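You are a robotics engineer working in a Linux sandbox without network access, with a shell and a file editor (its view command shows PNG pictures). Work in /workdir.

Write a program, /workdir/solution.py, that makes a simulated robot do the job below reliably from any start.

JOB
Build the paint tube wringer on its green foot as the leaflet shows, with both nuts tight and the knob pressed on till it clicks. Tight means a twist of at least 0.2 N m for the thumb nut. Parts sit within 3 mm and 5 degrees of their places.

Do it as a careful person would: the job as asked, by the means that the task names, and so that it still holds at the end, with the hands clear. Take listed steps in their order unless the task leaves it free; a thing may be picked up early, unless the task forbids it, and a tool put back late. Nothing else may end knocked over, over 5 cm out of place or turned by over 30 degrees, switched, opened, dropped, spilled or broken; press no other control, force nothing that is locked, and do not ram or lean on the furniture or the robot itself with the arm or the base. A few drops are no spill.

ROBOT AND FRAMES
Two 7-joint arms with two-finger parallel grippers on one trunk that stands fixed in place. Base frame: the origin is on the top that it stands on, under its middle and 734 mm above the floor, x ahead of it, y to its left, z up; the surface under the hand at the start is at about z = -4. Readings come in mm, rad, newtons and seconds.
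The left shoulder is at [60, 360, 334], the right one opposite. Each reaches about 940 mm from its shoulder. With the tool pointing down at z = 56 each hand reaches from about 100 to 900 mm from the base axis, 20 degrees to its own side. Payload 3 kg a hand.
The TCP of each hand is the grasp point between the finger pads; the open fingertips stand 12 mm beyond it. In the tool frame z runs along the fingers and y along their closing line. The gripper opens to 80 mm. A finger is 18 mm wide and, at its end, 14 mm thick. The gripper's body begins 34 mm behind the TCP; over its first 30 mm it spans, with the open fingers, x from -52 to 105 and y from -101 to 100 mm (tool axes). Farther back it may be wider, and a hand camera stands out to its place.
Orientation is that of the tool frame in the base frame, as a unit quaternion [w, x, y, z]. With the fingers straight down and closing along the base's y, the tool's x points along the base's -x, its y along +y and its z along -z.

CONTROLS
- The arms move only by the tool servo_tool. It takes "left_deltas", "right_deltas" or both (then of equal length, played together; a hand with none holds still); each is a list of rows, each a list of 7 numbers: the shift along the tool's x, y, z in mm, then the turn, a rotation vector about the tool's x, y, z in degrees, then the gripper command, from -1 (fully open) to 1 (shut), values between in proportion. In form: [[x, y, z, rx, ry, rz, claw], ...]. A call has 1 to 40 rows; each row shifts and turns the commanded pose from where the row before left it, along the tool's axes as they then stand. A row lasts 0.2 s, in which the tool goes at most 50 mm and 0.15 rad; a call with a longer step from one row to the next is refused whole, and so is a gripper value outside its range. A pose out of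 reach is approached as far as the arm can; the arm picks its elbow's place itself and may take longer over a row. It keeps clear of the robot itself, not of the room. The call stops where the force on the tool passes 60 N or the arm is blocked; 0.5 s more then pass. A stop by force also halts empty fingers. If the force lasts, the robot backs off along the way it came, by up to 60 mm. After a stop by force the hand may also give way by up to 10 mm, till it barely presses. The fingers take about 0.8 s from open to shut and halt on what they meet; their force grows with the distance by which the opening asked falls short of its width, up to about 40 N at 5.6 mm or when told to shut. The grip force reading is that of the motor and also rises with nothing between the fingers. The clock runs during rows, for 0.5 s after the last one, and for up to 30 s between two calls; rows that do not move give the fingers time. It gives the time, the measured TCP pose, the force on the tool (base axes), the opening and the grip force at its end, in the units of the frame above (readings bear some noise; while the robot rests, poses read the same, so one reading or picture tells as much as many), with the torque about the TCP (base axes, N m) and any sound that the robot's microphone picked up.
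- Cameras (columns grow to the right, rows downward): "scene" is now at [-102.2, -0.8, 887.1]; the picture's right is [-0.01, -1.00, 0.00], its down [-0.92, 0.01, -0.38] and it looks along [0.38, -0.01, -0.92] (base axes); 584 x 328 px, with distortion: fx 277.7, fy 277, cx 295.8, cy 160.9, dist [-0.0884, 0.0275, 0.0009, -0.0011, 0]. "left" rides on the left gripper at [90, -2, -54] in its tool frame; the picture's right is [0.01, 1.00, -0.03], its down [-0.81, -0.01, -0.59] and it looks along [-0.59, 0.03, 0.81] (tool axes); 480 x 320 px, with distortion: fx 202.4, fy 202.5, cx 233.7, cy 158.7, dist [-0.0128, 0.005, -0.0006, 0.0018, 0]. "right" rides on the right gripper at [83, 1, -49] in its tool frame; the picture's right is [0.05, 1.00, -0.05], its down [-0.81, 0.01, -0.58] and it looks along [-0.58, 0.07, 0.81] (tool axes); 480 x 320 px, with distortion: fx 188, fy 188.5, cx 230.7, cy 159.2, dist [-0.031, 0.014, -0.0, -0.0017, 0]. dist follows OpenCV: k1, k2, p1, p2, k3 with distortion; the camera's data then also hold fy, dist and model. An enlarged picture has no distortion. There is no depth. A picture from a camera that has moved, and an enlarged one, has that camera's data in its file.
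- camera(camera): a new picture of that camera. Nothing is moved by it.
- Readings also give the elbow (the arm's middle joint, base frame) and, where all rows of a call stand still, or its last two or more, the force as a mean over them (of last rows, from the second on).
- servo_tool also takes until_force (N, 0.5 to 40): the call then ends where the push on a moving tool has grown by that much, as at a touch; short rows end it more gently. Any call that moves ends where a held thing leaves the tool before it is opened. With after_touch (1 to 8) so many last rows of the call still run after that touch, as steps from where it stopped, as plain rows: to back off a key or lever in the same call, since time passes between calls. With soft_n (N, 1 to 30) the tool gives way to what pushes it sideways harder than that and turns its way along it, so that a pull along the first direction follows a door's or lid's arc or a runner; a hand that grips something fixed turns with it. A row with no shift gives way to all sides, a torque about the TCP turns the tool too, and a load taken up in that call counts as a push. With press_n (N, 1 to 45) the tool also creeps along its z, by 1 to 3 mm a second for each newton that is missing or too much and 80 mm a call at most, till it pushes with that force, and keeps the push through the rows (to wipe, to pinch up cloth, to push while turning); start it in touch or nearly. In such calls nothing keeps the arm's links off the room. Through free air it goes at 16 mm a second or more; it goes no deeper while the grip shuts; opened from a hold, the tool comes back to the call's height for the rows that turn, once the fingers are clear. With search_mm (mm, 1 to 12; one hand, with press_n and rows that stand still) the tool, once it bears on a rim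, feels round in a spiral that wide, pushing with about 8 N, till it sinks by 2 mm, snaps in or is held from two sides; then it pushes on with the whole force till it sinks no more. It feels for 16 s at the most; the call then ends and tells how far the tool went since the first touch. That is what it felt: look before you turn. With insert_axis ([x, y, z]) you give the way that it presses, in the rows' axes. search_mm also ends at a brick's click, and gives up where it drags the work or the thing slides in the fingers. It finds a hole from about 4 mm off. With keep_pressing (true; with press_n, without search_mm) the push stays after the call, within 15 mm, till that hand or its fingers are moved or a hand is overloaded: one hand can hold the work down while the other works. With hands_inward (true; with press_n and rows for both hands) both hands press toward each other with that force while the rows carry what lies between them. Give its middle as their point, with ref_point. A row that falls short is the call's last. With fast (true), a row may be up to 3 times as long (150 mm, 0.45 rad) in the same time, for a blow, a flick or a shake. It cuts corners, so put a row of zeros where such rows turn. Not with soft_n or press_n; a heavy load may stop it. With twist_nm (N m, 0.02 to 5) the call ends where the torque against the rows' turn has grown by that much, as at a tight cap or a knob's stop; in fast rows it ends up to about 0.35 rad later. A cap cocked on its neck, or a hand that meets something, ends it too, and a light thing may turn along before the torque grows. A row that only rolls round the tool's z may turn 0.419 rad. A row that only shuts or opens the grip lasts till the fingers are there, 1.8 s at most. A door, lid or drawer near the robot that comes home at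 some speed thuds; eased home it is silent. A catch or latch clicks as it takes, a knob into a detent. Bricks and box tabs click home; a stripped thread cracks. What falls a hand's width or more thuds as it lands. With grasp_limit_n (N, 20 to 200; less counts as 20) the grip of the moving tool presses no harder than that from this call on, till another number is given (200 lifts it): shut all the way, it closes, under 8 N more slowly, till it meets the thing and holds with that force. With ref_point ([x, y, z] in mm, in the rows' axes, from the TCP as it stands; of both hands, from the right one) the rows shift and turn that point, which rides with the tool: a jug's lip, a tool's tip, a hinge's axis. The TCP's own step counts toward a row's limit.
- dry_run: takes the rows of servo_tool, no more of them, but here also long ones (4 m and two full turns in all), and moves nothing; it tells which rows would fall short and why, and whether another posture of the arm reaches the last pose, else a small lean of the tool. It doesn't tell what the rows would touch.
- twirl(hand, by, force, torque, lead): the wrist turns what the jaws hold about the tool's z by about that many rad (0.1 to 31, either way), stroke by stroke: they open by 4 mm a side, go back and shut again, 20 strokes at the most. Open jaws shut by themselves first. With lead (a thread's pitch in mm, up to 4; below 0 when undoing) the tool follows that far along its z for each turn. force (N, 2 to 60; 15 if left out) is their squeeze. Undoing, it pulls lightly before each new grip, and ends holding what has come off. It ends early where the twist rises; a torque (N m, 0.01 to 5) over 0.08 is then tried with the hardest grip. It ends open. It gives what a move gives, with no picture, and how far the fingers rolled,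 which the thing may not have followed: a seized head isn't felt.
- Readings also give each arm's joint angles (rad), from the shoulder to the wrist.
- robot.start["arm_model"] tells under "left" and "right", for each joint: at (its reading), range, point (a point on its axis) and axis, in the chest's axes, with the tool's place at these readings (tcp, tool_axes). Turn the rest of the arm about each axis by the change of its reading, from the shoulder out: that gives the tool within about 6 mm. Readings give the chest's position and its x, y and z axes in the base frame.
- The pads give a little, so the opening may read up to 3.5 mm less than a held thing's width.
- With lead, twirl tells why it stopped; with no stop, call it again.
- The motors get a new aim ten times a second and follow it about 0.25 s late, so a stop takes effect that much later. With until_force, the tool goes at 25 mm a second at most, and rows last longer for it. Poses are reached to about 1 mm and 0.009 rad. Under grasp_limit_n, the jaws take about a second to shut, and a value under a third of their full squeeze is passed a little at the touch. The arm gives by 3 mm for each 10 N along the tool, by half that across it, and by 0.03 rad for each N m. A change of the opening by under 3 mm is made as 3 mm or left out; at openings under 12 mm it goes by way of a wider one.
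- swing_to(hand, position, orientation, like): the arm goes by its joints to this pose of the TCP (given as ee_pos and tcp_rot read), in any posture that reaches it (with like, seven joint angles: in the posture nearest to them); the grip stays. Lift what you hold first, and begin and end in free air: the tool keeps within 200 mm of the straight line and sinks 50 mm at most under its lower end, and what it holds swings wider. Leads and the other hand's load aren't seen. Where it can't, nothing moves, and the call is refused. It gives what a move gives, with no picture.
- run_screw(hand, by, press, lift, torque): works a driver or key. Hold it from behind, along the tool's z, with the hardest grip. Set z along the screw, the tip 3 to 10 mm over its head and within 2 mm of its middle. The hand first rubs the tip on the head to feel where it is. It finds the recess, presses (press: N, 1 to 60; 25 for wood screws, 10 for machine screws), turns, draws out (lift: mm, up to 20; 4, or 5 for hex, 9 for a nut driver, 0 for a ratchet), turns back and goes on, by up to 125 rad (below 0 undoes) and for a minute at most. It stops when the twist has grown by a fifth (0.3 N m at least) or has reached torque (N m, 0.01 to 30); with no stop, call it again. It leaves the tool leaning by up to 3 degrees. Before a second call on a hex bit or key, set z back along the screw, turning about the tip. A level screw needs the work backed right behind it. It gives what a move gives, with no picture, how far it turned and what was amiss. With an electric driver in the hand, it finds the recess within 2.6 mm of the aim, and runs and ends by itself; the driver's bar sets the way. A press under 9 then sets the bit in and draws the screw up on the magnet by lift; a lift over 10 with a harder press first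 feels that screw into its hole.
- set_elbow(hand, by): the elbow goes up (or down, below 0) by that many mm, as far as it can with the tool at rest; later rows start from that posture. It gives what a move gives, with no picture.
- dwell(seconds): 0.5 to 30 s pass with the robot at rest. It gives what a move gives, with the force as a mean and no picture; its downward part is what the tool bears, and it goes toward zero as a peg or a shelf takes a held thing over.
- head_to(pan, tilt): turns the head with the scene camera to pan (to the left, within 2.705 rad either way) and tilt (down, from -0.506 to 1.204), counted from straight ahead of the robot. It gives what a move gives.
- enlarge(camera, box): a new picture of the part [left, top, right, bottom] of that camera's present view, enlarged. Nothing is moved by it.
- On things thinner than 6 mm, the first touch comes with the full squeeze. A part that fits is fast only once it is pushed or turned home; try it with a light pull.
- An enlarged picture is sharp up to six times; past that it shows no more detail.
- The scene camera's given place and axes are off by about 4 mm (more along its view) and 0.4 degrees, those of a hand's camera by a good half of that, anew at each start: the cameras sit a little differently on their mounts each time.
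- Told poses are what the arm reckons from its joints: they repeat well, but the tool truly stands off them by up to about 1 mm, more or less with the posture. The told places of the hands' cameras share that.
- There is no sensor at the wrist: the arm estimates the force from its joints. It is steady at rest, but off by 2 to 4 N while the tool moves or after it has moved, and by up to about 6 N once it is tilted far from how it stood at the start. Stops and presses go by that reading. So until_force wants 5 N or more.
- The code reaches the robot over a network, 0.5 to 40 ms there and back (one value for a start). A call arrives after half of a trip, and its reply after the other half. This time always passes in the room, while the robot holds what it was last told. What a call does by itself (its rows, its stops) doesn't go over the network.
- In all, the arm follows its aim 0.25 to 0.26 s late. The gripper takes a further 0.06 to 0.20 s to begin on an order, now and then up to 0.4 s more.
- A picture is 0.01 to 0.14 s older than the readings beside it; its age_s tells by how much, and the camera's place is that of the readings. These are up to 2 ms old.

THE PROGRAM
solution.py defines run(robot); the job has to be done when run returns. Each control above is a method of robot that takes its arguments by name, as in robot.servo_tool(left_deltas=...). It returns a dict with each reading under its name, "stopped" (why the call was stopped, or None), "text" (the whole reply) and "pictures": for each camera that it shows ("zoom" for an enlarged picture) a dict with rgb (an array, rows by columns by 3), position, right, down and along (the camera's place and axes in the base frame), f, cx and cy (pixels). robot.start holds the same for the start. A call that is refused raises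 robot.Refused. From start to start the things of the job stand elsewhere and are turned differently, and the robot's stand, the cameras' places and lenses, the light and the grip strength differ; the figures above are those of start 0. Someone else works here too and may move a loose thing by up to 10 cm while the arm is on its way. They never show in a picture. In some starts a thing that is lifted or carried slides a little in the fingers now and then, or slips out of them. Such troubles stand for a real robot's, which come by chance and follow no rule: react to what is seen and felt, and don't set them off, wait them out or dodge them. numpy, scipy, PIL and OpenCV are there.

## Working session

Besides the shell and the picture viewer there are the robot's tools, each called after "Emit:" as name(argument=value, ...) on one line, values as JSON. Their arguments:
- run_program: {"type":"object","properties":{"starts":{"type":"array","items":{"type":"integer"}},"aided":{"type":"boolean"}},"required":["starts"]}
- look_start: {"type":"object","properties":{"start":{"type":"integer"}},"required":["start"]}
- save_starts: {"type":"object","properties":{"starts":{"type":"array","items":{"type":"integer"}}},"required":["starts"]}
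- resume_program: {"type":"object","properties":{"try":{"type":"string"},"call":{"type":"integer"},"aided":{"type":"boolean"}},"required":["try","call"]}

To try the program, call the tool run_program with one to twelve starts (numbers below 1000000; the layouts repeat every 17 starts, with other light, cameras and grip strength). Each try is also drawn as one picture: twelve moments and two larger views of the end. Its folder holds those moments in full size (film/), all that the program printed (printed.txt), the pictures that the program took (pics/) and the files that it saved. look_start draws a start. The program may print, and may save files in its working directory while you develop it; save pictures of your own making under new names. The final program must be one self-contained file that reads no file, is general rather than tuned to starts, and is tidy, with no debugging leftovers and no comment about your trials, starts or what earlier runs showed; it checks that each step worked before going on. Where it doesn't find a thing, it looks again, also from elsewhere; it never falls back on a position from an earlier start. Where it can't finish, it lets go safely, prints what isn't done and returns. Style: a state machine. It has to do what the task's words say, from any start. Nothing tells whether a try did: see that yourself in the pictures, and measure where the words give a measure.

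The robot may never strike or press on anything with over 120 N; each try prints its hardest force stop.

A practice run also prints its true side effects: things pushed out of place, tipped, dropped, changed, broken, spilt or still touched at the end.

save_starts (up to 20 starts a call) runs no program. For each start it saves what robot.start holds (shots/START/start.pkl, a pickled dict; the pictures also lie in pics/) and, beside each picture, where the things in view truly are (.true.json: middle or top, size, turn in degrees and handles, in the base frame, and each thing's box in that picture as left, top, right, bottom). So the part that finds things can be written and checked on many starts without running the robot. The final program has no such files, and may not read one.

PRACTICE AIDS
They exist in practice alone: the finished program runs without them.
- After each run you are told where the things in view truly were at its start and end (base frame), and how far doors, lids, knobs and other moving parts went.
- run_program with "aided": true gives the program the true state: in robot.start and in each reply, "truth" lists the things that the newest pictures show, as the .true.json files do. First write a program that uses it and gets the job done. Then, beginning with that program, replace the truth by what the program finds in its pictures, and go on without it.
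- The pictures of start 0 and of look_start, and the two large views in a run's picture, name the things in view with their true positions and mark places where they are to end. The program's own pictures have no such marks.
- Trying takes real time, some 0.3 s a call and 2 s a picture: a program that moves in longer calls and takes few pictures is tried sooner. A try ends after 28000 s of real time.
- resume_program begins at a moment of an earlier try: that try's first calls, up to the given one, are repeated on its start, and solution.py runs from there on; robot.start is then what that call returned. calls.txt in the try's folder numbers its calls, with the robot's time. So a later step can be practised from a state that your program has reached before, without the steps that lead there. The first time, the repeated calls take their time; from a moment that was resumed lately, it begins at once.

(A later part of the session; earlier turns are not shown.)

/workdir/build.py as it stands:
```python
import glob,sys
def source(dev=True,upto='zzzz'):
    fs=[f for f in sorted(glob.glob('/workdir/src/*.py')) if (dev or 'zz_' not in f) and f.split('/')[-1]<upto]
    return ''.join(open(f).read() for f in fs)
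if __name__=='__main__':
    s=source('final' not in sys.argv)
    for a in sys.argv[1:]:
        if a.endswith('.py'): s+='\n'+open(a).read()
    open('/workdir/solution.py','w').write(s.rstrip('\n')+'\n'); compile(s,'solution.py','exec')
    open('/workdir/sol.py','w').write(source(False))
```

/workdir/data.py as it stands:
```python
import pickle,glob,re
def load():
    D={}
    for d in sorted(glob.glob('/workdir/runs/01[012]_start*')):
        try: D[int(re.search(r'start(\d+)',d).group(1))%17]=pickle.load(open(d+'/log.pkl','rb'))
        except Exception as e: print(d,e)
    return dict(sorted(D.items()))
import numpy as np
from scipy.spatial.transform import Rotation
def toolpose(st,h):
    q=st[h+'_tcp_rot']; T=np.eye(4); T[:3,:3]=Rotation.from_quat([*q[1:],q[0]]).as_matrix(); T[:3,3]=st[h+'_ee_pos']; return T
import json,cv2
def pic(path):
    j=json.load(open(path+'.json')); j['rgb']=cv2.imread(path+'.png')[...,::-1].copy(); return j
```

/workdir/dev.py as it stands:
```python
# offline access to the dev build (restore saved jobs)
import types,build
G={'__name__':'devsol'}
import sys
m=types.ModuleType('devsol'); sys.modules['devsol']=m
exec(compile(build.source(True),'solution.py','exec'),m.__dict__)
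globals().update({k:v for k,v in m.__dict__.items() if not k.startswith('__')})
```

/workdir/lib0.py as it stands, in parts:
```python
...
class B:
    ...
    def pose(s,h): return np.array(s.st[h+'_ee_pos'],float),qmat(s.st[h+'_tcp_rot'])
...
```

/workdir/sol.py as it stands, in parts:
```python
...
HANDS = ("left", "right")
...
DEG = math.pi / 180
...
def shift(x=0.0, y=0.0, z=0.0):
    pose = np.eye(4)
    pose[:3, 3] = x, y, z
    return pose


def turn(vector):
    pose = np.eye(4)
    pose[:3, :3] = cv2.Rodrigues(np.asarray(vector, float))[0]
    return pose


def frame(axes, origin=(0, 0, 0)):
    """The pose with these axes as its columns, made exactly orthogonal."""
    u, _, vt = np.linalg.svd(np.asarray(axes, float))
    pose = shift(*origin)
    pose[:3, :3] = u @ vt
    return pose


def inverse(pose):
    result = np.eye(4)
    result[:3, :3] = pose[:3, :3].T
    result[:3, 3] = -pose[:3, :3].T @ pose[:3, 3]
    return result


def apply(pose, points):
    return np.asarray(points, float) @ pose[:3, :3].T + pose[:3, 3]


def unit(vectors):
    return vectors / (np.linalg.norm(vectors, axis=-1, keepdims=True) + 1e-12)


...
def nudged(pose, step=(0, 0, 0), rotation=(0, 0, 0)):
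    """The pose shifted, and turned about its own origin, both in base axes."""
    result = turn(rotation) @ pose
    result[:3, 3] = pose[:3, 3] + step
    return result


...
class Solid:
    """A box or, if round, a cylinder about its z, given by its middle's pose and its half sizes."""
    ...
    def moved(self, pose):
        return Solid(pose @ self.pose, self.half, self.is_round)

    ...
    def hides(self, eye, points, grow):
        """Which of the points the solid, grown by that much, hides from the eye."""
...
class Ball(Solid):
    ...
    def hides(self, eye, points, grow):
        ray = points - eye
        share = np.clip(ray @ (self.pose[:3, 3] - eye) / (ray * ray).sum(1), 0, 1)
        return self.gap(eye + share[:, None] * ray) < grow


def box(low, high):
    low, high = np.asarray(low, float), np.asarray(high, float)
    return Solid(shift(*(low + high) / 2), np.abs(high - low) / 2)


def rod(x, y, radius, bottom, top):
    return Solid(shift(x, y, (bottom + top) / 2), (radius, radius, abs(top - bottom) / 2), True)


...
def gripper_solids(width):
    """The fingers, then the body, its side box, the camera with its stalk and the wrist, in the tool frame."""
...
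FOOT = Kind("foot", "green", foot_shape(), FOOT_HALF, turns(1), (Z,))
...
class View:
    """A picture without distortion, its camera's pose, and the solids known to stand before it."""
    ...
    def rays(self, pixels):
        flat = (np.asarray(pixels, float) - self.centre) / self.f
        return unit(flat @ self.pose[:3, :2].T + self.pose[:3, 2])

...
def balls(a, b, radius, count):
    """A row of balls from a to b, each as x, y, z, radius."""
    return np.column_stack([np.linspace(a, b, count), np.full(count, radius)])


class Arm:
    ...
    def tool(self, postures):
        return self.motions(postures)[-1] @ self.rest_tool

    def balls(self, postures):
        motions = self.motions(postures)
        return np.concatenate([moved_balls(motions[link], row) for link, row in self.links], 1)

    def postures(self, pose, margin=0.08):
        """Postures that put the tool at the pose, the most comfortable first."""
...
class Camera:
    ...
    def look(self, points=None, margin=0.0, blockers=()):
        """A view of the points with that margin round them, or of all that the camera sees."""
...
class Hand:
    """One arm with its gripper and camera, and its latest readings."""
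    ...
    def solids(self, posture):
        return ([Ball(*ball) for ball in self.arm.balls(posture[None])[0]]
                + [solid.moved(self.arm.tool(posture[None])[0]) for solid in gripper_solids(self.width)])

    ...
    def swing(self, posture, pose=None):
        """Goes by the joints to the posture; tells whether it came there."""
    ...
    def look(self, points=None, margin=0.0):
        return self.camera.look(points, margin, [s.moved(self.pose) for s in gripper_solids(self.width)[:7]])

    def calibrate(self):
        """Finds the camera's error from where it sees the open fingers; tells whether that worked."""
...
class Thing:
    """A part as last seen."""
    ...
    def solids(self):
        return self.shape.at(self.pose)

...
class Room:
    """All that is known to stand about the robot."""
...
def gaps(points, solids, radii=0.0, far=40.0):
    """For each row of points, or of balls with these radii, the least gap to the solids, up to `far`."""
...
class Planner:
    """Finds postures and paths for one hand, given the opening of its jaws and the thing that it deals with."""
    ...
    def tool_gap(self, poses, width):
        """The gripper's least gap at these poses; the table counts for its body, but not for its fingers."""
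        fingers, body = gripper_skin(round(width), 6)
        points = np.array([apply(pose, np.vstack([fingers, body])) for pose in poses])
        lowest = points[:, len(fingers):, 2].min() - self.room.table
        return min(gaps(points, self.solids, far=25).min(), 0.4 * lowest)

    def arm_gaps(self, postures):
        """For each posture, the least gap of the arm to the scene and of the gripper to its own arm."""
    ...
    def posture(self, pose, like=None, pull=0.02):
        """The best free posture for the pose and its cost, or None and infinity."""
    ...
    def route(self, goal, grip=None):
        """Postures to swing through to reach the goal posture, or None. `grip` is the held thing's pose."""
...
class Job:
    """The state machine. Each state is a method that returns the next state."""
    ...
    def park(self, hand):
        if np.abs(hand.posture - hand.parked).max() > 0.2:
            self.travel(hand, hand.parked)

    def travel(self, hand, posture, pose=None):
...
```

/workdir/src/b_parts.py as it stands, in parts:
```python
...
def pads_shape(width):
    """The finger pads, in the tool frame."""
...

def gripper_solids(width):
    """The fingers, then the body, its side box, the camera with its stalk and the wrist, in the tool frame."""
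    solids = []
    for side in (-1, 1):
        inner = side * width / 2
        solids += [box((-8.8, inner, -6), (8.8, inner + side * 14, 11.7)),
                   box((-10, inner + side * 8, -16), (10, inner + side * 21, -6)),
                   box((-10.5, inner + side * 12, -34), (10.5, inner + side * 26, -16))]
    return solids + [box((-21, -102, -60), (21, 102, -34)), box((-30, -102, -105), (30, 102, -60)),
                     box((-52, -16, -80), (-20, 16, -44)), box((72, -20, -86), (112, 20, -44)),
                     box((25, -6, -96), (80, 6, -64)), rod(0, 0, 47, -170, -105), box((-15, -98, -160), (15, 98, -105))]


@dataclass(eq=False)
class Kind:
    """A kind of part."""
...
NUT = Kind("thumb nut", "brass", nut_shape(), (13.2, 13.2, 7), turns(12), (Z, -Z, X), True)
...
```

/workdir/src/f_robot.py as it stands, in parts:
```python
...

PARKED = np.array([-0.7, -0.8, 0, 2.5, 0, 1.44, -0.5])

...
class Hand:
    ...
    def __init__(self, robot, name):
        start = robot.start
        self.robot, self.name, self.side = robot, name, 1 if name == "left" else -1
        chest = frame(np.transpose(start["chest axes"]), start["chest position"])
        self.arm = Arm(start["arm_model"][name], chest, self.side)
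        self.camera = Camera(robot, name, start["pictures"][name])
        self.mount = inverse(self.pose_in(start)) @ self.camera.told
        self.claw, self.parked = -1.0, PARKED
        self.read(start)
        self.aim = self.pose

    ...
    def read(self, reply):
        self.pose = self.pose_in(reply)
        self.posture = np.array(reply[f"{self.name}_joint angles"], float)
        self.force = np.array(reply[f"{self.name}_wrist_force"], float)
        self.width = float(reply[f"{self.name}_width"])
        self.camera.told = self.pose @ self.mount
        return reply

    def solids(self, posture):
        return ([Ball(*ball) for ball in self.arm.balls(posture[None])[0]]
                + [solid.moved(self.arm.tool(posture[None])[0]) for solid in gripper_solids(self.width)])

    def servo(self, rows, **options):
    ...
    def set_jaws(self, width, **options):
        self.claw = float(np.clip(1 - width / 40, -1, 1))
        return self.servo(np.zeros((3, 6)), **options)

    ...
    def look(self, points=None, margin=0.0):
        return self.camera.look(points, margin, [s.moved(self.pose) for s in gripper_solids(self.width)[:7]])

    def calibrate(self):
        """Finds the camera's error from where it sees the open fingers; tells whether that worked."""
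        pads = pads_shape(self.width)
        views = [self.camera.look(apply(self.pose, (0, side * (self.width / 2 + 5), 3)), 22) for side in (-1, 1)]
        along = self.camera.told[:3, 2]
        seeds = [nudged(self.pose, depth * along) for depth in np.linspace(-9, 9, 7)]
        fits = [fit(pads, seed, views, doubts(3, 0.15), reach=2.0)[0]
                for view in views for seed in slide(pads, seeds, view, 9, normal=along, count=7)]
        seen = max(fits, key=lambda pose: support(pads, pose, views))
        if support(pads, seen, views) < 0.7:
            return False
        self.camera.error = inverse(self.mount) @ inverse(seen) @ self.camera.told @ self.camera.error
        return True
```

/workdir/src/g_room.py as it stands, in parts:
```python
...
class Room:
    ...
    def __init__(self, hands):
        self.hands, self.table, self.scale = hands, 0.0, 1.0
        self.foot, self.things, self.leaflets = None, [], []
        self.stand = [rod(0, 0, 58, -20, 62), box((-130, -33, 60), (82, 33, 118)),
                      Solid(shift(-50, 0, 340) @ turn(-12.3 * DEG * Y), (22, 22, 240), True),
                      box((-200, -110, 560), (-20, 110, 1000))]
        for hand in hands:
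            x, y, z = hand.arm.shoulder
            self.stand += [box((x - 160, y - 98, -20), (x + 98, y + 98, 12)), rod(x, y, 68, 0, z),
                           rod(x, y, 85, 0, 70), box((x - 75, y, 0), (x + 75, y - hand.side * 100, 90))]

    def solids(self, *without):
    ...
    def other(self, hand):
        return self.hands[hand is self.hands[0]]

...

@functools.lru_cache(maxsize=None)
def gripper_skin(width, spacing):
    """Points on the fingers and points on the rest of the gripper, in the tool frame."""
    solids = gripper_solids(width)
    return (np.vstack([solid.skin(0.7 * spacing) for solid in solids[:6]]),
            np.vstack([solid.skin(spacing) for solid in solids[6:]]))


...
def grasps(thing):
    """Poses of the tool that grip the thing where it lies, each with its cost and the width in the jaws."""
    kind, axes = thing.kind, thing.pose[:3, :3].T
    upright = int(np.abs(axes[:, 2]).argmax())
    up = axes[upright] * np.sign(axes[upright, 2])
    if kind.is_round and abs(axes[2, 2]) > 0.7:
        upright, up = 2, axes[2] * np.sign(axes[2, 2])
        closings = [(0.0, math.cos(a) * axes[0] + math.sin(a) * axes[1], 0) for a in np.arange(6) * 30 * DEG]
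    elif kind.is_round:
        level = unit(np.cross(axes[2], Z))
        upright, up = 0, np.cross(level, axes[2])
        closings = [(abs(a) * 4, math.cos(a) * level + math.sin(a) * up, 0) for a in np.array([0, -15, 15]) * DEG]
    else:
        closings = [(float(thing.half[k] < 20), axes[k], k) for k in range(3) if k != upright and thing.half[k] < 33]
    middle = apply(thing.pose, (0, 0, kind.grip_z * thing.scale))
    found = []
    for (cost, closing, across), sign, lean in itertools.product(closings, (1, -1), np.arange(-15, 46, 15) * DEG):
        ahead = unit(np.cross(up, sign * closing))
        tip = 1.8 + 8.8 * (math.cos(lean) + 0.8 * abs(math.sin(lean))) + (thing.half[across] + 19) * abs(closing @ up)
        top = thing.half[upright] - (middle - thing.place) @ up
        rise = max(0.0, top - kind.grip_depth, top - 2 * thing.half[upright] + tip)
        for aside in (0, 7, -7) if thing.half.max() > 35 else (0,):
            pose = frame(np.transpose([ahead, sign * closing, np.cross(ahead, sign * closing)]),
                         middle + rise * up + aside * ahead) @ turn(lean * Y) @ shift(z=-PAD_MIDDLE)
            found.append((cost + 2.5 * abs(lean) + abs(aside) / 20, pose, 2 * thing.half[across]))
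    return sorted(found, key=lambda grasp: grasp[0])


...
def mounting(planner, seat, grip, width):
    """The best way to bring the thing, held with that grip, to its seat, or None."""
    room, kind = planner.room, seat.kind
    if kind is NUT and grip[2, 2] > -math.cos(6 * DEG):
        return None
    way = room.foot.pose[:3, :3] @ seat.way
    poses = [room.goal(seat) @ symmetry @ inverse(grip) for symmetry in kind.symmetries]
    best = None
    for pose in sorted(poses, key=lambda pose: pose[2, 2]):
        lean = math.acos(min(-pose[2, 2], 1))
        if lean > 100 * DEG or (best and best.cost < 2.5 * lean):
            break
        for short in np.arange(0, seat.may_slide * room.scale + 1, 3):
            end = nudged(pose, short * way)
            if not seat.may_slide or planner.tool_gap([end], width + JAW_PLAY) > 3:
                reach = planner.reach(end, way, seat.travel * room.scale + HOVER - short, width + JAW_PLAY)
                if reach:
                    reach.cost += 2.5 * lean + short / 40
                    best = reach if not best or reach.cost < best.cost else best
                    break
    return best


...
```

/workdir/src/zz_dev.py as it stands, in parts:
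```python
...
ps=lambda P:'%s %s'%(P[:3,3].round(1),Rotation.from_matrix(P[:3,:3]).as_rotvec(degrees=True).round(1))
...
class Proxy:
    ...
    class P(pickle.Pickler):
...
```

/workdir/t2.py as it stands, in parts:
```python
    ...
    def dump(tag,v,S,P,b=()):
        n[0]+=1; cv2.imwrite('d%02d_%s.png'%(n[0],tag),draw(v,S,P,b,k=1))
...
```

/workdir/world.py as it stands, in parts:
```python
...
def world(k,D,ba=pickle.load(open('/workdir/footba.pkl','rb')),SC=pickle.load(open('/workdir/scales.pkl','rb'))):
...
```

View /tmp/l.png

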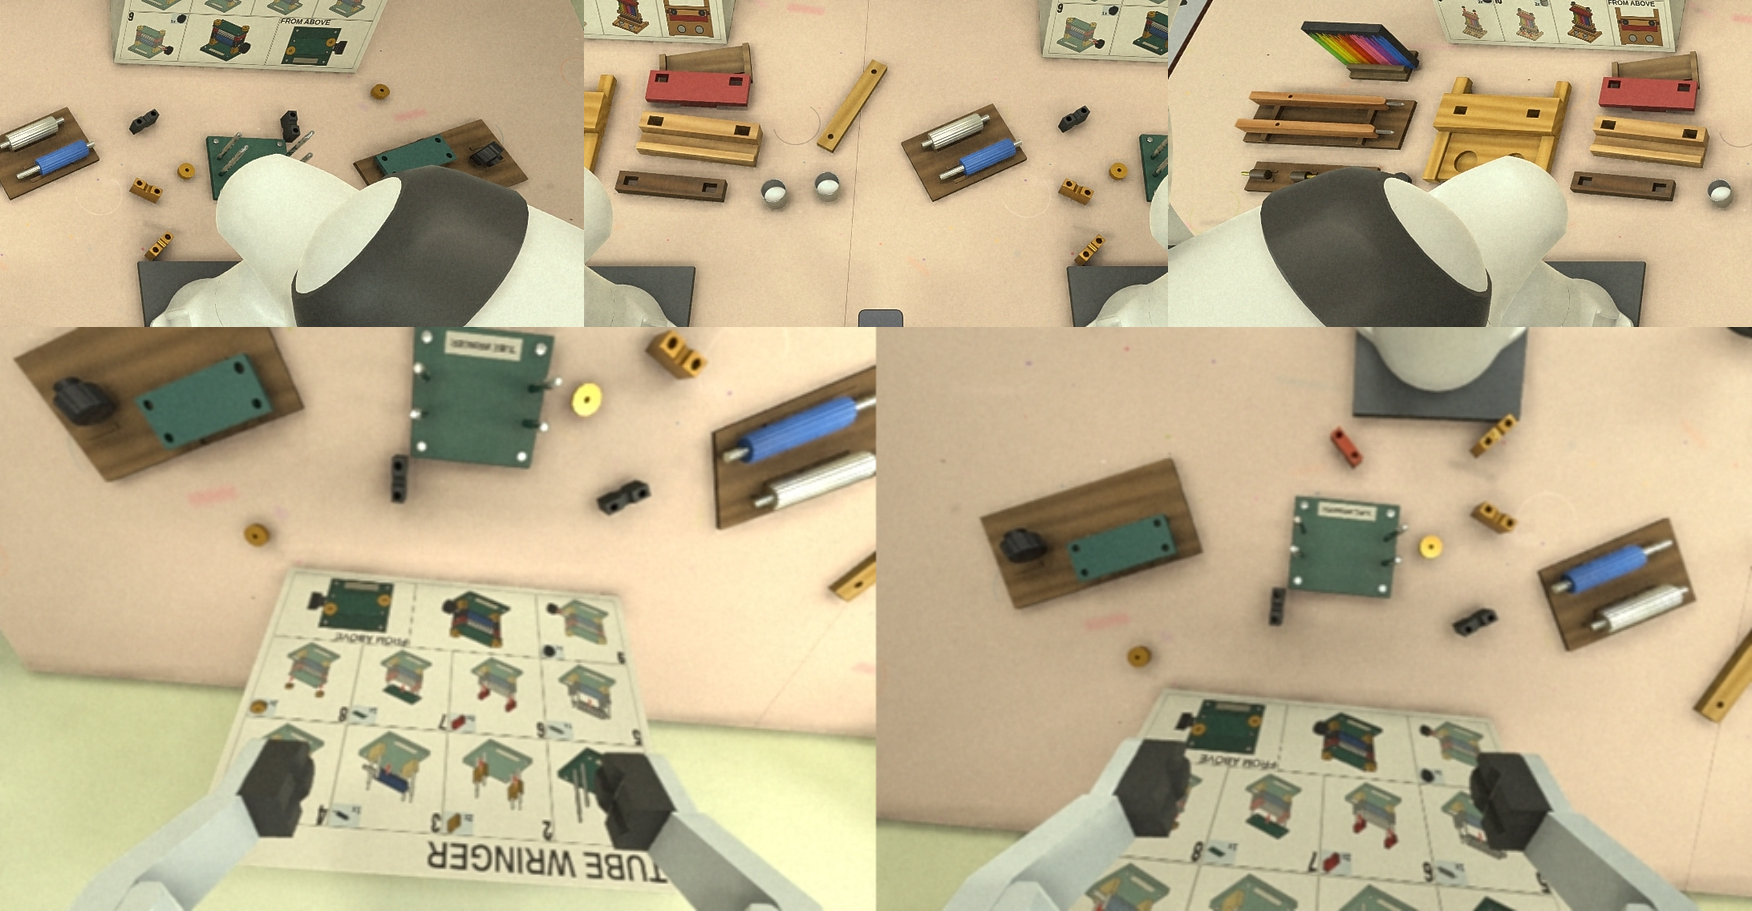

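```bash
cd /workdir; cat > /tmp/g.py <<'E'
from world import *
np.set_printoptions(precision=2,suppress=True,linewidth=200)
D=load()
M=[]
for k,d in D.items():
    rb=types.SimpleNamespace(start=d['start'])
    for h in HANDS:
        H=Hand(rb,h); M.append(np.r_[H.mount[:3,3],H.mount[:3,2],H.mount[:3,0],H.camera.lens[0,0]])
M=np.array(M); print(M.mean(0),M.min(0),M.max(0),sep='\n')
E
python3 - < /tmp/g.py; cat > t8.py <<'E'
def aim_cam(h,eye,target,up=Z):
    a=unit(np.array(target,float)-eye); r=unit(np.cross(a,up)); 
    return frame(np.transpose([r,np.cross(a,r),a]),eye)@inverse(h.mount)
def run(robot):
    rb=Proxy(robot); job=Job(rb); R=job.room
    import world
    for h in job.hands: h.swing(h.parked); print(h.calibrate(),ps(h.camera.error))
    W=world.world(0,world.load()); R.scale=W.scale; R.table=-3.7; R.leaflets=[Solid(s.pose,s.half) for s in W.leaflets]
    R.foot=Thing(FOOT,shift(343.1,11,7.7)@turn(-5.1*DEG*Z),R.scale)
    L,Rt=job.hands; out=[]
    def shoot(h,eye,target,up=Z):
        for u in (up,-up,np.cross(up,unit(np.array(target,float)-eye)),-np.cross(up,unit(np.array(target,float)-eye))):
            p=aim_cam(h,np.array(eye,float),target,u); P=Planner(R,h); q,c=P.posture(p)
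            if q is not None and P.tool_gap([p],80)>15 and p[2,3]>60 and P.route(q):
                try: job.travel(h,q,p)
                except robot.Refused as e: print(e); continue
                v=h.camera.look(); out.append(dict(rgb=v.rgb,pose=v.pose,f=v.f,cx=v.centre[0],cy=v.centre[1],q=[x.posture for x in job.hands],T=[x.pose for x in job.hands],M=[x.mount@x.camera.error for x in job.hands])); return
        print('none',eye)
    shoot(L,(150,-130,170),(60,-360,120))
    shoot(L,(320,-330,170),(60,-360,120))
    shoot(L,(260,-200,170),(60,-360,120))
    shoot(L,(250,-130,330),(60,-360,200))
    c=Rt.pose[:3,3]
    for d in (X,-Y,-X,Y):
        shoot(L,apply(Rt.pose,260*d+(20,0,-70)),apply(Rt.pose,(20,0,-70)))
    pickle.dump((out,robot.start),open('log.pkl','wb'))
E
python3 build.py t8.py
```

```text
[ 88.26  -0.56 -51.09  -0.56   0.     0.82   0.01   1.     0.01 204.77]
[ 81.5   -5.9  -55.08  -0.63  -0.06   0.78  -0.1    0.99  -0.1  182.4 ]
[ 94.7    5.3  -47.46  -0.49   0.07   0.87   0.09   1.     0.09 233.8 ]
```

Emit:
run_program(starts=[0], aided=true)

```text
start 0: the program ran to its end; ended at 21 s after 16 calls; force stops 0; side effects: none; picture: runs/021_start0/film.png
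truly, at the start (base frame, mm): brass saddle middle [399.0, -136.0, 11.0], turned -42.0 degrees; brass saddle middle [80.0, 152.0, 11.0], turned 47.0 degrees; spacer block middle [303.0, 283.0, 11.0], turned 25.0 degrees; spacer block middle [251.0, -183.0, 11.0], turned -107.0 degrees; top block middle [287.0, 101.0, 6.0], turned 166.0 degrees; top block middle [422.0, -2.0, 6.0], turned 58.0 degrees; drive roller middle [386.0, 268.0, 17.0], turned 153.0 degrees; top roller middle [449.0, 251.0, 17.0], turned -27.0 degrees; bridge plate middle [432.0, -255.0, 18.0], turned -89.0 degrees; thumb nut middle [127.0, -212.0, 3.0], turned -162.0 degrees; thumb nut middle [270.0, -281.0, 3.0], turned -48.0 degrees; winding knob middle [401.0, -366.0, 24.0], turned 29.0 degrees; leaflet middle [616.0, 30.0, 129.0], turned -91.0 degrees; roller board middle [419.0, 266.0, 2.0], turned -117.0 degrees; bridge board middle [402.0, -292.0, 5.0], turned -89.0 degrees
truly, at the end (base frame, mm): brass saddle middle [399.0, -136.0, 11.0], turned -42.0 degrees; brass saddle middle [80.0, 152.0, 11.0], turned 47.0 degrees; spacer block middle [303.0, 283.0, 11.0], turned 25.0 degrees; spacer block middle [251.0, -183.0, 11.0], turned -107.0 degrees; top block middle [287.0, 101.0, 6.0], turned 166.0 degrees; top block middle [422.0, -2.0, 6.0], turned 58.0 degrees; drive roller middle [386.0, 268.0, 17.0], turned 153.0 degrees; top roller middle [449.0, 251.0, 17.0], turned -27.0 degrees; bridge plate middle [432.0, -255.0, 18.0], turned -89.0 degrees; thumb nut middle [127.0, -212.0, 3.0], turned -162.0 degrees; thumb nut middle [270.0, -281.0, 3.0], turned -48.0 degrees; winding knob middle [401.0, -366.0, 24.0], turned 29.0 degrees
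True [-1.4  1.   0.9] [-0.1 -0.1 -0.2]
True [ 1.5  1.2 -2. ] [-0.1 -0.1 -0.1]
none [  21.86 -505.22  506.58]
none [ 225.53 -811.36  507.41]
none [ 531.66 -607.69  509.58]
```

```bash
cd /workdir; cat > /tmp/g.py <<'E'
from world import *
out,start=pickle.load(open('runs/021_start0/log.pkl','rb'))
rb=types.SimpleNamespace(start=start); H=[Hand(rb,h) for h in HANDS]; R=Room(H)
ims=[]
for i,o in enumerate(out):
    v=View(o,o['pose']); k=2; im=cv2.resize(v.rgb[...,::-1],None,fx=k,fy=k,interpolation=cv2.INTER_CUBIC)
    S=R.stand[-4:] if i<4 else [s.moved(o['T'][1]) for s in gripper_solids(80)]
    g=np.stack(np.meshgrid(np.arange(480),np.arange(320)),-1).reshape(-1,2); pts=v.eye+2000*v.rays(g); m=np.zeros(len(g),bool)
    for s in S: m|=s.hides(v.eye,pts,0)
    m=cv2.resize(np.uint8(m.reshape(320,480)),None,fx=k,fy=k); cv2.drawContours(im,cv2.findContours(m,cv2.RETR_LIST,cv2.CHAIN_APPROX_NONE)[0],-1,(0,0,255),1)
    ims.append(im[:,180:780])
ims+=[ims[0]*0]*(6-len(ims))
cv2.imwrite('/tmp/l.png',np.vstack([np.hstack(ims[:3]),np.hstack(ims[3:6])]))
E
python3 - < /tmp/g.py
```

```text
(no output)
```

View /tmp/l.png

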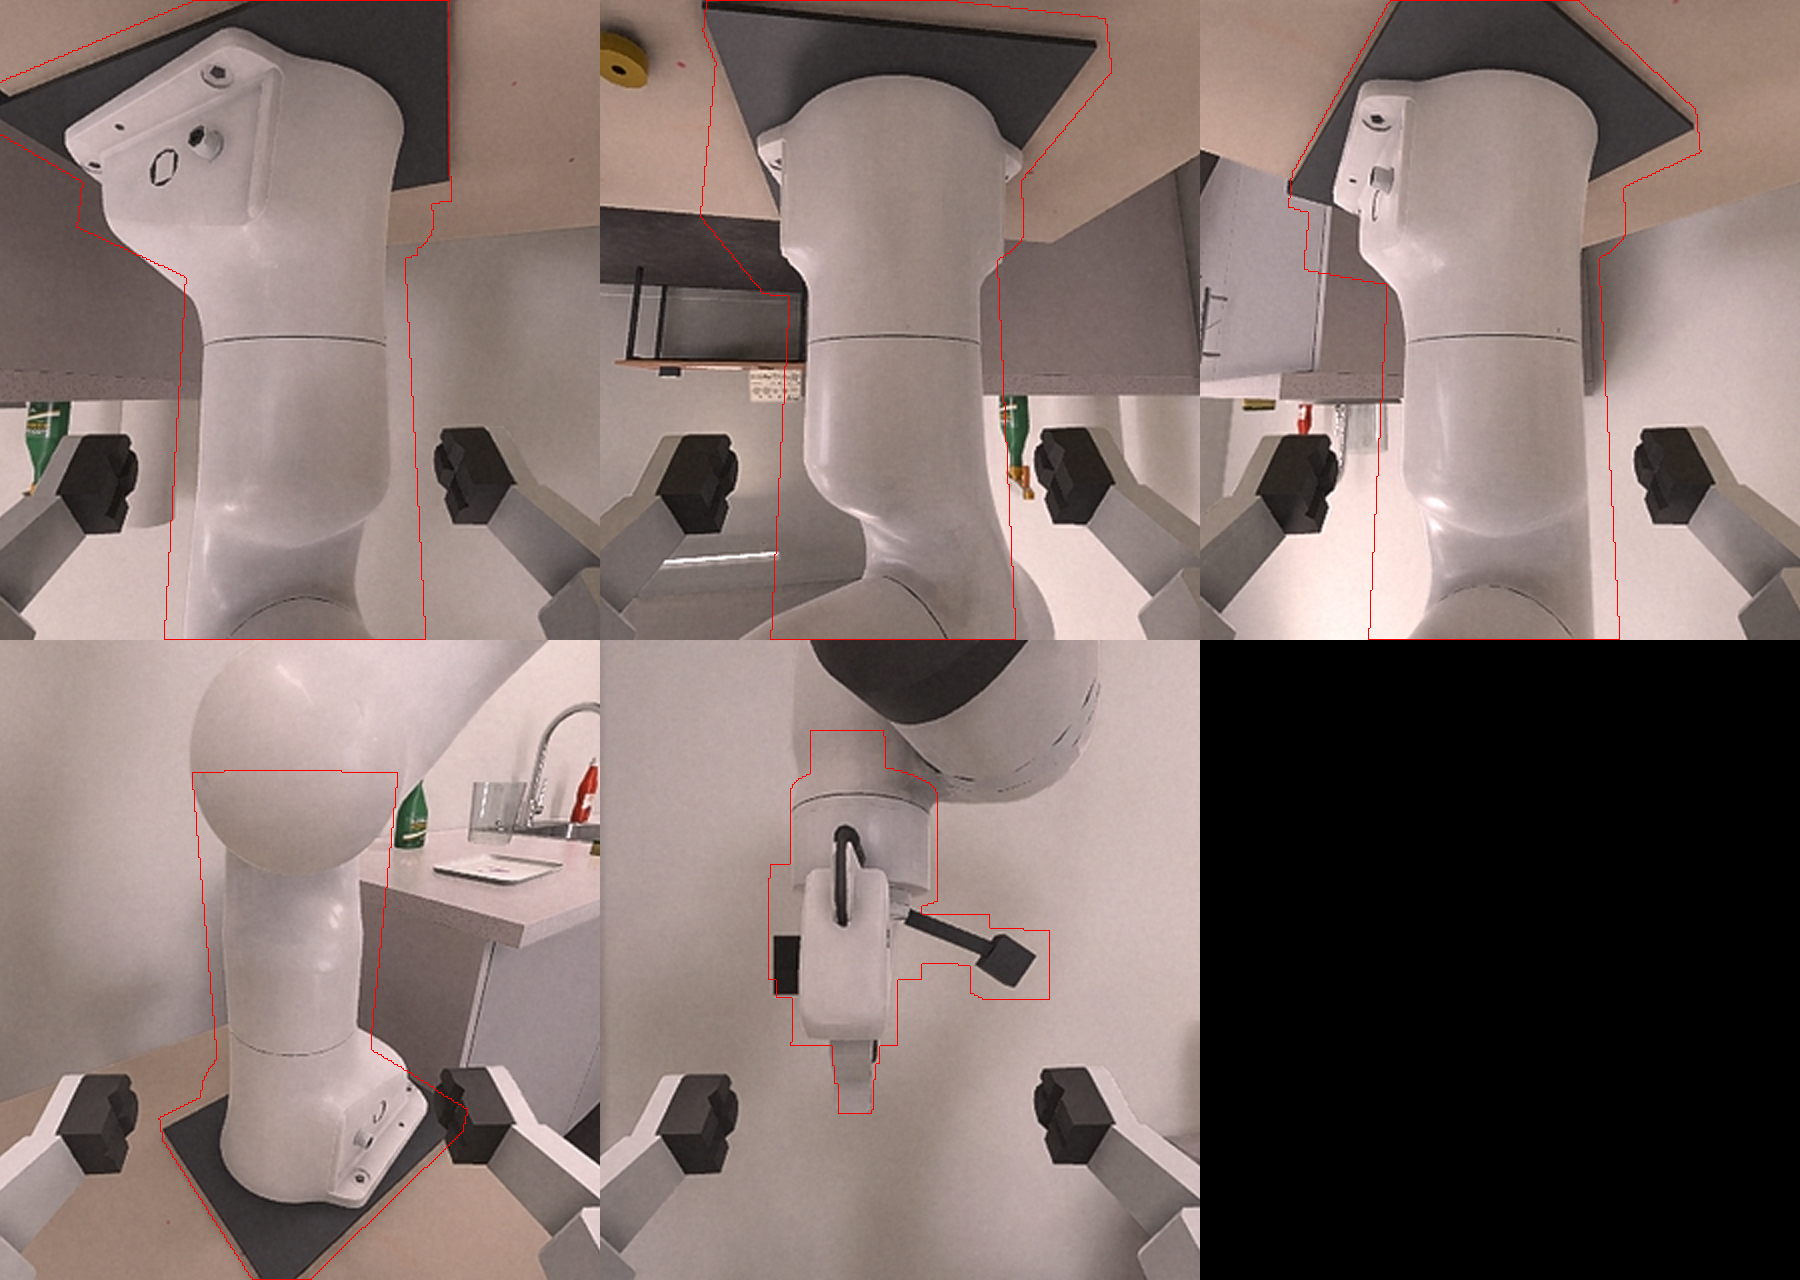

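```bash
cd /workdir
python3 - <<'E'
s=open('src/b_parts.py').read()
i=s.index('def gripper_solids'); j=s.index('@dataclass(eq=False)\nclass Kind')
s=s[:i]+'''def finger_solids(width):
    """The fingers, in the tool frame."""
    pieces = ((8.8, 0, 14, -6, 11.7), (10, 8, 21, -16, -6), (10.5, 12, 26, -34, -16))
    return [box((-x, side * (width / 2 + inner), back), (x, side * (width / 2 + outer), front))
            for side in (-1, 1) for x, inner, outer, back, front in pieces]


def gripper_solids(camera):
    """The gripper's body, its side box and cable, the wrist, and the camera on its stalk, in the tool frame."""
    return [box((-21, -102, -60), (21, 102, -34)), box((-26, -102, -105), (26, 102, -60)),
            box((-52, -16, -80), (-20, 16, -44)), box((-15, -98, -130), (15, 98, -105)), rod(0, 0, 47, -170, -105),
            Solid(shift(55, 0, -84) @ turn(-25 * DEG * Y), (38, 9, 8)), box((-16, -16, -34), (16, 16, -1)).moved(camera)]


'''+s[j:]
open('src/b_parts.py','w').write(s)

s=open('src/f_robot.py').read()
s=s.replace('''        self.claw, self.parked = -1.0, PARKED
''','''        self.body = gripper_solids(self.mount)
        self.claw, self.parked = -1.0, PARKED
''')
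s=s.replace('''        return ([Ball(*ball) for ball in self.arm.balls(posture[None])[0]]
                + [solid.moved(self.arm.tool(posture[None])[0]) for solid in gripper_solids(self.width)])
''','''        tool = self.arm.tool(posture[None])[0]
        return ([Ball(*ball) for ball in self.arm.balls(posture[None])[0]]
                + [solid.moved(tool) for solid in finger_solids(self.width) + self.body])

    @functools.lru_cache(maxsize=None)
    def skin(self, width, spacing):
        """Points on the fingers and points on the rest of the gripper, in the tool frame."""
        return (np.vstack([solid.skin(0.7 * spacing) for solid in finger_solids(width)]),
                np.vstack([solid.skin(spacing) for solid in self.body]))
''')
s=s.replace("[s.moved(self.pose) for s in gripper_solids(self.width)[:7]]","[solid.moved(self.pose) for solid in finger_solids(self.width) + self.body[:1]]")
s=s.replace('''        self.camera.error = inverse(self.mount) @ inverse(seen) @ self.camera.told @ self.camera.error
''','''        self.camera.error = inverse(self.mount) @ inverse(seen) @ self.camera.told @ self.camera.error
        self.body = gripper_solids(self.mount @ self.camera.error)
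        self.skin.cache_clear()
''')
s=s.replace("pads = pads_shape(self.width)","pads = pads_shape(WIDE_OPEN)").replace("(self.width / 2 + 5)","(WIDE_OPEN / 2 + 5)").replace("PARKED = np","WIDE_OPEN = 80.0\nPARKED = np").replace("1 - width / 40","1 - 2 * width / WIDE_OPEN")
open('src/f_robot.py','w').write(s)

s=open('src/g_room.py').read()
s=s.replace('''            self.stand += [box((x - 160, y - 98, -20), (x + 98, y + 98, 12)), rod(x, y, 68, 0, z),
                           rod(x, y, 85, 0, 70), box((x - 75, y, 0), (x + 75, y - hand.side * 100, 90))]
''','''            self.stand += [rod(x, y, radius, 0, top) for radius, top in ((73, 45), (67, 95), (61, z))]
            self.stand += [box((x - 160, y - side, -20), (x + front, y + side, top))
                           for front, side, top in ((97, 97, 1), (20, 95, 25), (20, 87, 60), (15, 80, 100))]
''')
i=s.index('@functools.lru_cache'); j=s.index('# ----',i)
s=s[:i]+s[j:]
s=s.replace("gripper_skin(","self.hand.skin(")
s=s.replace('''    if kind is NUT and grip[2, 2] > -math.cos(6 * DEG):
        return None
''','')
s=s.replace("np.arange(-15, 46, 15) * DEG","np.array([-15, 0, 15, 30, 38, 45, 52]) * DEG")
open('src/g_room.py','w').write(s)
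E
cat > t8.py <<'E'
def run(robot):
    rb=Proxy(robot); job=Job(rb); R=job.room
    for h in job.hands: h.swing(h.parked)
    R.table=-3.7
    for h,az,yaw in ((0,60,0),(0,60,90),(0,60,180),(1,0,0),(1,0,90),(1,30,180)):
        h=job.hands[h]; job.park(R.other(h)); d=turn(az*DEG*Z)[:3,0]; base=np.array([60,-360,45.])
        p=shift(*base+260*d)@turn((az+yaw)*DEG*Z)@turn(math.pi*X)
        P=Planner(R,h); q,c=P.posture(nudged(p,-90*d)); q,c=P.posture(p,q,3)
        if q is None: print('none'); continue
        job.travel(h,q,p)
        rows=[[*(-d*8)@p[:3,:3],0,0,0,-1]]*22
        t=robot.dry_run(**{h.name+'_deltas':rows})['text']; print(h.name,az,yaw,t[:420])
        print([(k,round(P.tool_gap([nudged(p,-8*k*d)],80)),round(float(P.posture(nudged(p,-8*k*d),q,0.1)[1]),1)) for k in range(8,23,2)])
E
python3 build.py t8.py; (python3 - < plantest.py > /tmp/plan.txt 2>&1 &)
```

```text
(no output)
```

Emit:
run_program(starts=[0], aided=true)

```text
start 0: the program crashed; ended at 19 s after 10 calls; force stops 1, the hardest at 93 N; side effects: none; picture: runs/022_start0/film.png
truly, at the start (base frame, mm): brass saddle middle [399.0, -136.0, 11.0], turned -42.0 degrees; brass saddle middle [80.0, 152.0, 11.0], turned 47.0 degrees; spacer block middle [303.0, 283.0, 11.0], turned 25.0 degrees; spacer block middle [251.0, -183.0, 11.0], turned -107.0 degrees; top block middle [287.0, 101.0, 6.0], turned 166.0 degrees; top block middle [422.0, -2.0, 6.0], turned 58.0 degrees; drive roller middle [386.0, 268.0, 17.0], turned 153.0 degrees; top roller middle [449.0, 251.0, 17.0], turned -27.0 degrees; bridge plate middle [432.0, -255.0, 18.0], turned -89.0 degrees; thumb nut middle [127.0, -212.0, 3.0], turned -162.0 degrees; thumb nut middle [270.0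, -281.0, 3.0], turned -48.0 degrees; winding knob middle [401.0, -366.0, 24.0], turned 29.0 degrees; leaflet middle [616.0, 30.0, 129.0], turned -91.0 degrees; roller board middle [419.0, 266.0, 2.0], turned -117.0 degrees; bridge board middle [402.0, -292.0, 5.0], turned -89.0 degrees
truly, at the end (base frame, mm): brass saddle middle [399.0, -136.0, 11.0], turned -42.0 degrees; brass saddle middle [80.0, 152.0, 11.0], turned 47.0 degrees; spacer block middle [303.0, 283.0, 11.0], turned 25.0 degrees; spacer block middle [251.0, -183.0, 11.0], turned -107.0 degrees; top block middle [287.0, 101.0, 6.0], turned 166.0 degrees; top block middle [422.0, -2.0, 6.0], turned 58.0 degrees; drive roller middle [386.0, 268.0, 17.0], turned 153.0 degrees; top roller middle [449.0, 251.0, 17.0], turned -27.0 degrees; bridge plate middle [432.0, -255.0, 18.0], turned -89.0 degrees; thumb nut middle [127.0, -212.0, 3.0], turned -162.0 degrees; thumb nut middle [270.0, -281.0, 3.0], turned -48.0 degrees; winding knob middle [401.0, -366.0, 24.0], turned 29.0 degrees; bridge board middle [402.0, -292.0, 5.0], turned -89.0 degrees; leaflet middle [616.0, 30.0, 129.0], turned -91.0 degrees; roller board middle [419.0, 266.0, 2.0], turned -117.0 degrees
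left 60 0 left hand would fall short: row 10, 11, 12, 13, 14, 15, 16, 17, 18, 19, 20, 21, 22 (row 10: the arm would meet the other arm; short by 3.0 mm and 0.0 rad; no clear posture reaches the last pose from here)
[(8, 25, 0.8), (10, 25, 1.5), (12, 25, inf), (14, 22, inf), (16, 11, inf), (18, -3, inf), (20, -13, inf), (22, -29, inf)]
left 60 90 left hand would fall short: row 7, 8, 9, 10, 11, 12, 13, 14, 15, 16, 17, 18, 19, 20, 21, 22 (row 7: the arm would meet the robot's body; short by 5.0 mm and 0.0 rad; no clear posture reaches the last pose from here)
[(8, 18, 0.8), (10, 5, 1.5), (12, -5, inf), (14, -16, inf), (16, -31, inf), (18, -47, inf), (20, -58, inf), (22, -58, inf)]
left 60 180 left hand would fall short: row 7, 8, 9, 10, 11, 12, 13, 14, 15, 16, 17, 18, 19, 20, 21, 22 (row 7: the arm would meet the robot's body; short by 8.0 mm and 0.0 rad; no clear posture reaches the last pose from here)
[(8, 12, 0.9), (10, -4, 1.6), (12, -20, inf), (14, -36, inf), (16, -52, inf), (18, -59, inf), (20, -60, inf), (22, -59, inf)]
   STOP swing_to stopped (left hand): the force on the tool passed its limit at 93 N (the readings are from after the stop); the commanded pose is now the measured one
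Traceback (most recent call last):
  File "solution.py", line 1264, in run
    h=job.hands[h]; job.park(R.other(h)); d=turn(az*DEG*Z)[:3,0]; base=np.array([60,-360,45.])
                    ~~~~~~~~^^^^^^^^^^^^
  File "solution.py", line 1190, in park
    self.travel(hand, hand.parked)
    ~~~~~~~~~~~^^^^^^^^^^^^^^^^^^^
  File "solution.py", line 1199, in travel
    raise Hitch("the arm was stopped on its way")
<run_path>.Hitch: the arm was stopped on its way
```

View /workdir/runs/022_start0/film.png

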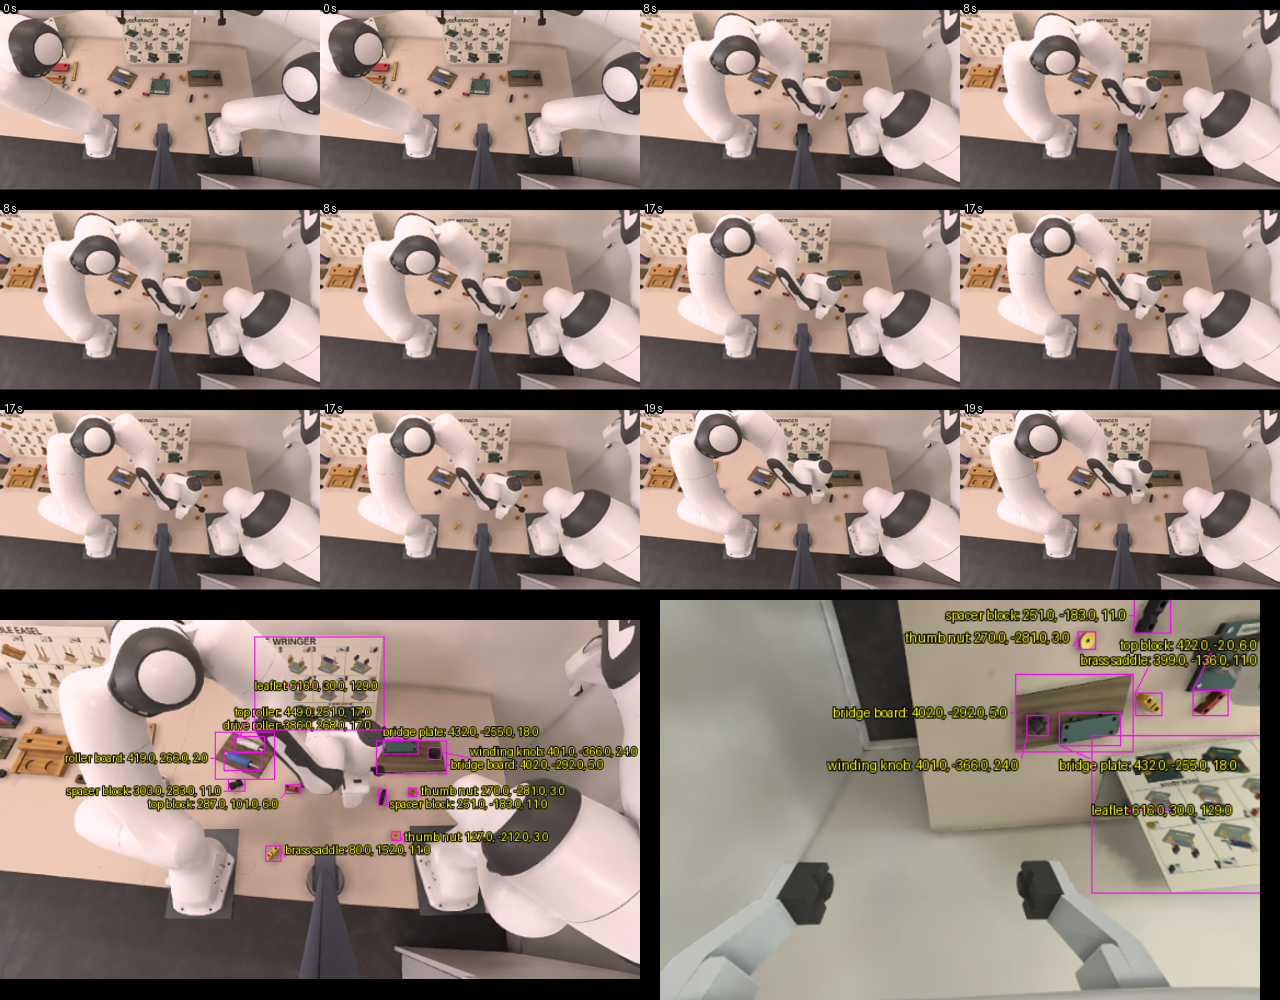

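```bash
cat /tmp/plan.txt
```

```text
0 6s 3s l0/0:3.7[12] r0/0:4.3[32] l15/21:5.2[12] r0/0:2.2[12] l0/0:2.2[12] l0/0:0.7[12] r0/0:2.7[22] r0/0:5.9[12] l0/0:0.4[22] l0/0:3.8[12] l15/15:4.4[12] r15/15:4.7[12]
1 8s 3s r0/0:4.6[11] l0/0:3.1[22] l0/0:3.1[12] l0/0:2.0[22] l0/0:2.8[12] l0/15:1.1[12] r0/0:1.9[22] l0/0:1.1[22] l0/0:0.6[22] l15/15:4.3[22] r15/15:5.2[12] r15/21:6.6[11]
2 12s 4s r0/0:6.1[11] l15/15:7.1[12] r15/33:6.2[12] r15/15:2.9[11] r30/30:7.5[13] r0/0:2.1[12] r15/15:3.1[11] FAIL(top block [ 196. -456.]) r15/15:2.7[12] r0/0:5.5[11] l30/30:7.8[12] r15/15:2.5[11]
```

```bash
cd /workdir; cat > t8.py <<'E'
def run(robot):
    import re
    rb=Proxy(robot); job=Job(rb); R=job.room
    for h in job.hands: h.swing(h.parked)
    R.table=-3.7; R.scale=.9467; R.foot=Thing(FOOT,shift(343.1,11,7.7)@turn(-5.1*DEG*Z),R.scale)
    for hi,base,az,yaw,lean in [(1,(60,-360),az,yaw,lean) for az,yaw,lean in ((0,0,0),(0,90,0),(0,45,0),(0,180,0),(0,180,30),(0,0,-15),(-35,0,0),(50,0,0),(50,180,30))]+[(0,(60,-360),60,0,-15),(0,(0,0),70,0,0),(0,(0,0),40,90,0),(0,(0,0),40,180,0)]:
        h=job.hands[hi]; job.park(R.other(h)); d=turn(az*DEG*Z)[:3,0]; base=np.array([*base,12.])
        p=shift(*base+270*d)@turn((az+yaw)*DEG*Z)@turn(math.pi*X)@turn(lean*DEG*Y); up=nudged(p,130*Z)
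        P=Planner(R,h); q,c=P.posture(nudged(p,-70*d)); q,c=P.posture(up,q,3)
        if q is None: print('none'); continue
        try: job.travel(h,q,up)
        except Exception as e: print(e); continue
        rows=[[*(-43.3*Z)@p[:3,:3],0,0,0,-1]]*3+[[*(-d*5)@p[:3,:3],0,0,0,-1]]*36
        t=robot.dry_run(**{h.name+'_deltas':rows})['text']; m=re.search(r'\(row (\d+): (.*?);.*?by ([\d.]+)',t)
        go=(int(m[1])-3)*5-float(m[3]); e=nudged(p,-go*d); f,b=h.skin(80,6)
        Q=h.arm.postures(e); qq=Q[np.argmin(((Q-q)**2).sum(1))] if len(Q) else q; B=h.arm.balls(qq[None])[:,7:]
        o=R.other(h).solids(R.other(h).posture)
        print(h.name,az,yaw,lean,'r=%.0f'%(270-go),m[2][14:],'tool-stand %.0f arm-stand %.0f arm-other %.0f armgap %.0f'%(gaps(apply(e,b)[None],R.stand,far=99)[0],gaps(B[...,:3],R.stand,B[...,3],99)[0],gaps(B[...,:3],o,B[...,3],99)[0],P.arm_gaps(qq[None])[0]),qq)
E
python3 build.py t8.py
```

```text
(no output)
```

Emit:
run_program(starts=[0], aided=true)

```text
start 0: the program ran to its end; ended at 20 s after 11 calls; force stops 0; side effects: none; picture: runs/023_start0/film.png
truly, at the start (base frame, mm): brass saddle middle [399.0, -136.0, 11.0], turned -42.0 degrees; brass saddle middle [80.0, 152.0, 11.0], turned 47.0 degrees; spacer block middle [303.0, 283.0, 11.0], turned 25.0 degrees; spacer block middle [251.0, -183.0, 11.0], turned -107.0 degrees; top block middle [287.0, 101.0, 6.0], turned 166.0 degrees; top block middle [422.0, -2.0, 6.0], turned 58.0 degrees; drive roller middle [386.0, 268.0, 17.0], turned 153.0 degrees; top roller middle [449.0, 251.0, 17.0], turned -27.0 degrees; bridge plate middle [432.0, -255.0, 18.0], turned -89.0 degrees; thumb nut middle [127.0, -212.0, 3.0], turned -162.0 degrees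; thumb nut middle [270.0, -281.0, 3.0], turned -48.0 degrees; winding knob middle [401.0, -366.0, 24.0], turned 29.0 degrees; leaflet middle [616.0, 30.0, 129.0], turned -91.0 degrees; roller board middle [419.0, 266.0, 2.0], turned -117.0 degrees; bridge board middle [402.0, -292.0, 5.0], turned -89.0 degrees
truly, at the end (base frame, mm): brass saddle middle [399.0, -136.0, 11.0], turned -42.0 degrees; brass saddle middle [80.0, 152.0, 11.0], turned 47.0 degrees; spacer block middle [303.0, 283.0, 11.0], turned 25.0 degrees; spacer block middle [251.0, -183.0, 11.0], turned -107.0 degrees; top block middle [287.0, 101.0, 6.0], turned 166.0 degrees; top block middle [422.0, -2.0, 6.0], turned 58.0 degrees; drive roller middle [386.0, 268.0, 17.0], turned 153.0 degrees; top roller middle [449.0, 251.0, 17.0], turned -27.0 degrees; bridge plate middle [432.0, -255.0, 18.0], turned -89.0 degrees; thumb nut middle [127.0, -212.0, 3.0], turned -162.0 degrees; thumb nut middle [270.0, -281.0, 3.0], turned -48.0 degrees; winding knob middle [401.0, -366.0, 24.0], turned 29.0 degrees; bridge board middle [402.0, -292.0, 5.0], turned -89.0 degrees; leaflet middle [616.0, 30.0, 129.0], turned -91.0 degrees
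none
none
none
none
right 0 180 30 r=160 meet the robot's body tool-stand 30 arm-stand 95 arm-other 99 armgap 40 [ 1.41  0.56 -0.97  2.95  1.07  0.76 -0.71]
right 0 0 -15 r=190 meet the robot's body tool-stand 82 arm-stand 99 arm-other 99 armgap 40 [ 0.67  0.66 -0.86  2.74 -2.   -0.5  -1.29]
none
none
right 50 180 30 r=164 meet the robot's body tool-stand 34 arm-stand 53 arm-other 99 armgap 40 [-0.49  0.52  0.94  2.95 -1.02  0.72  0.68]
left 60 0 -15 r=140 meet the robot's body tool-stand 20 arm-stand 47 arm-other 53 armgap 40 [ 1.2   0.7   0.23  2.1   0.14  0.16 -0.86]
none
none
none
```

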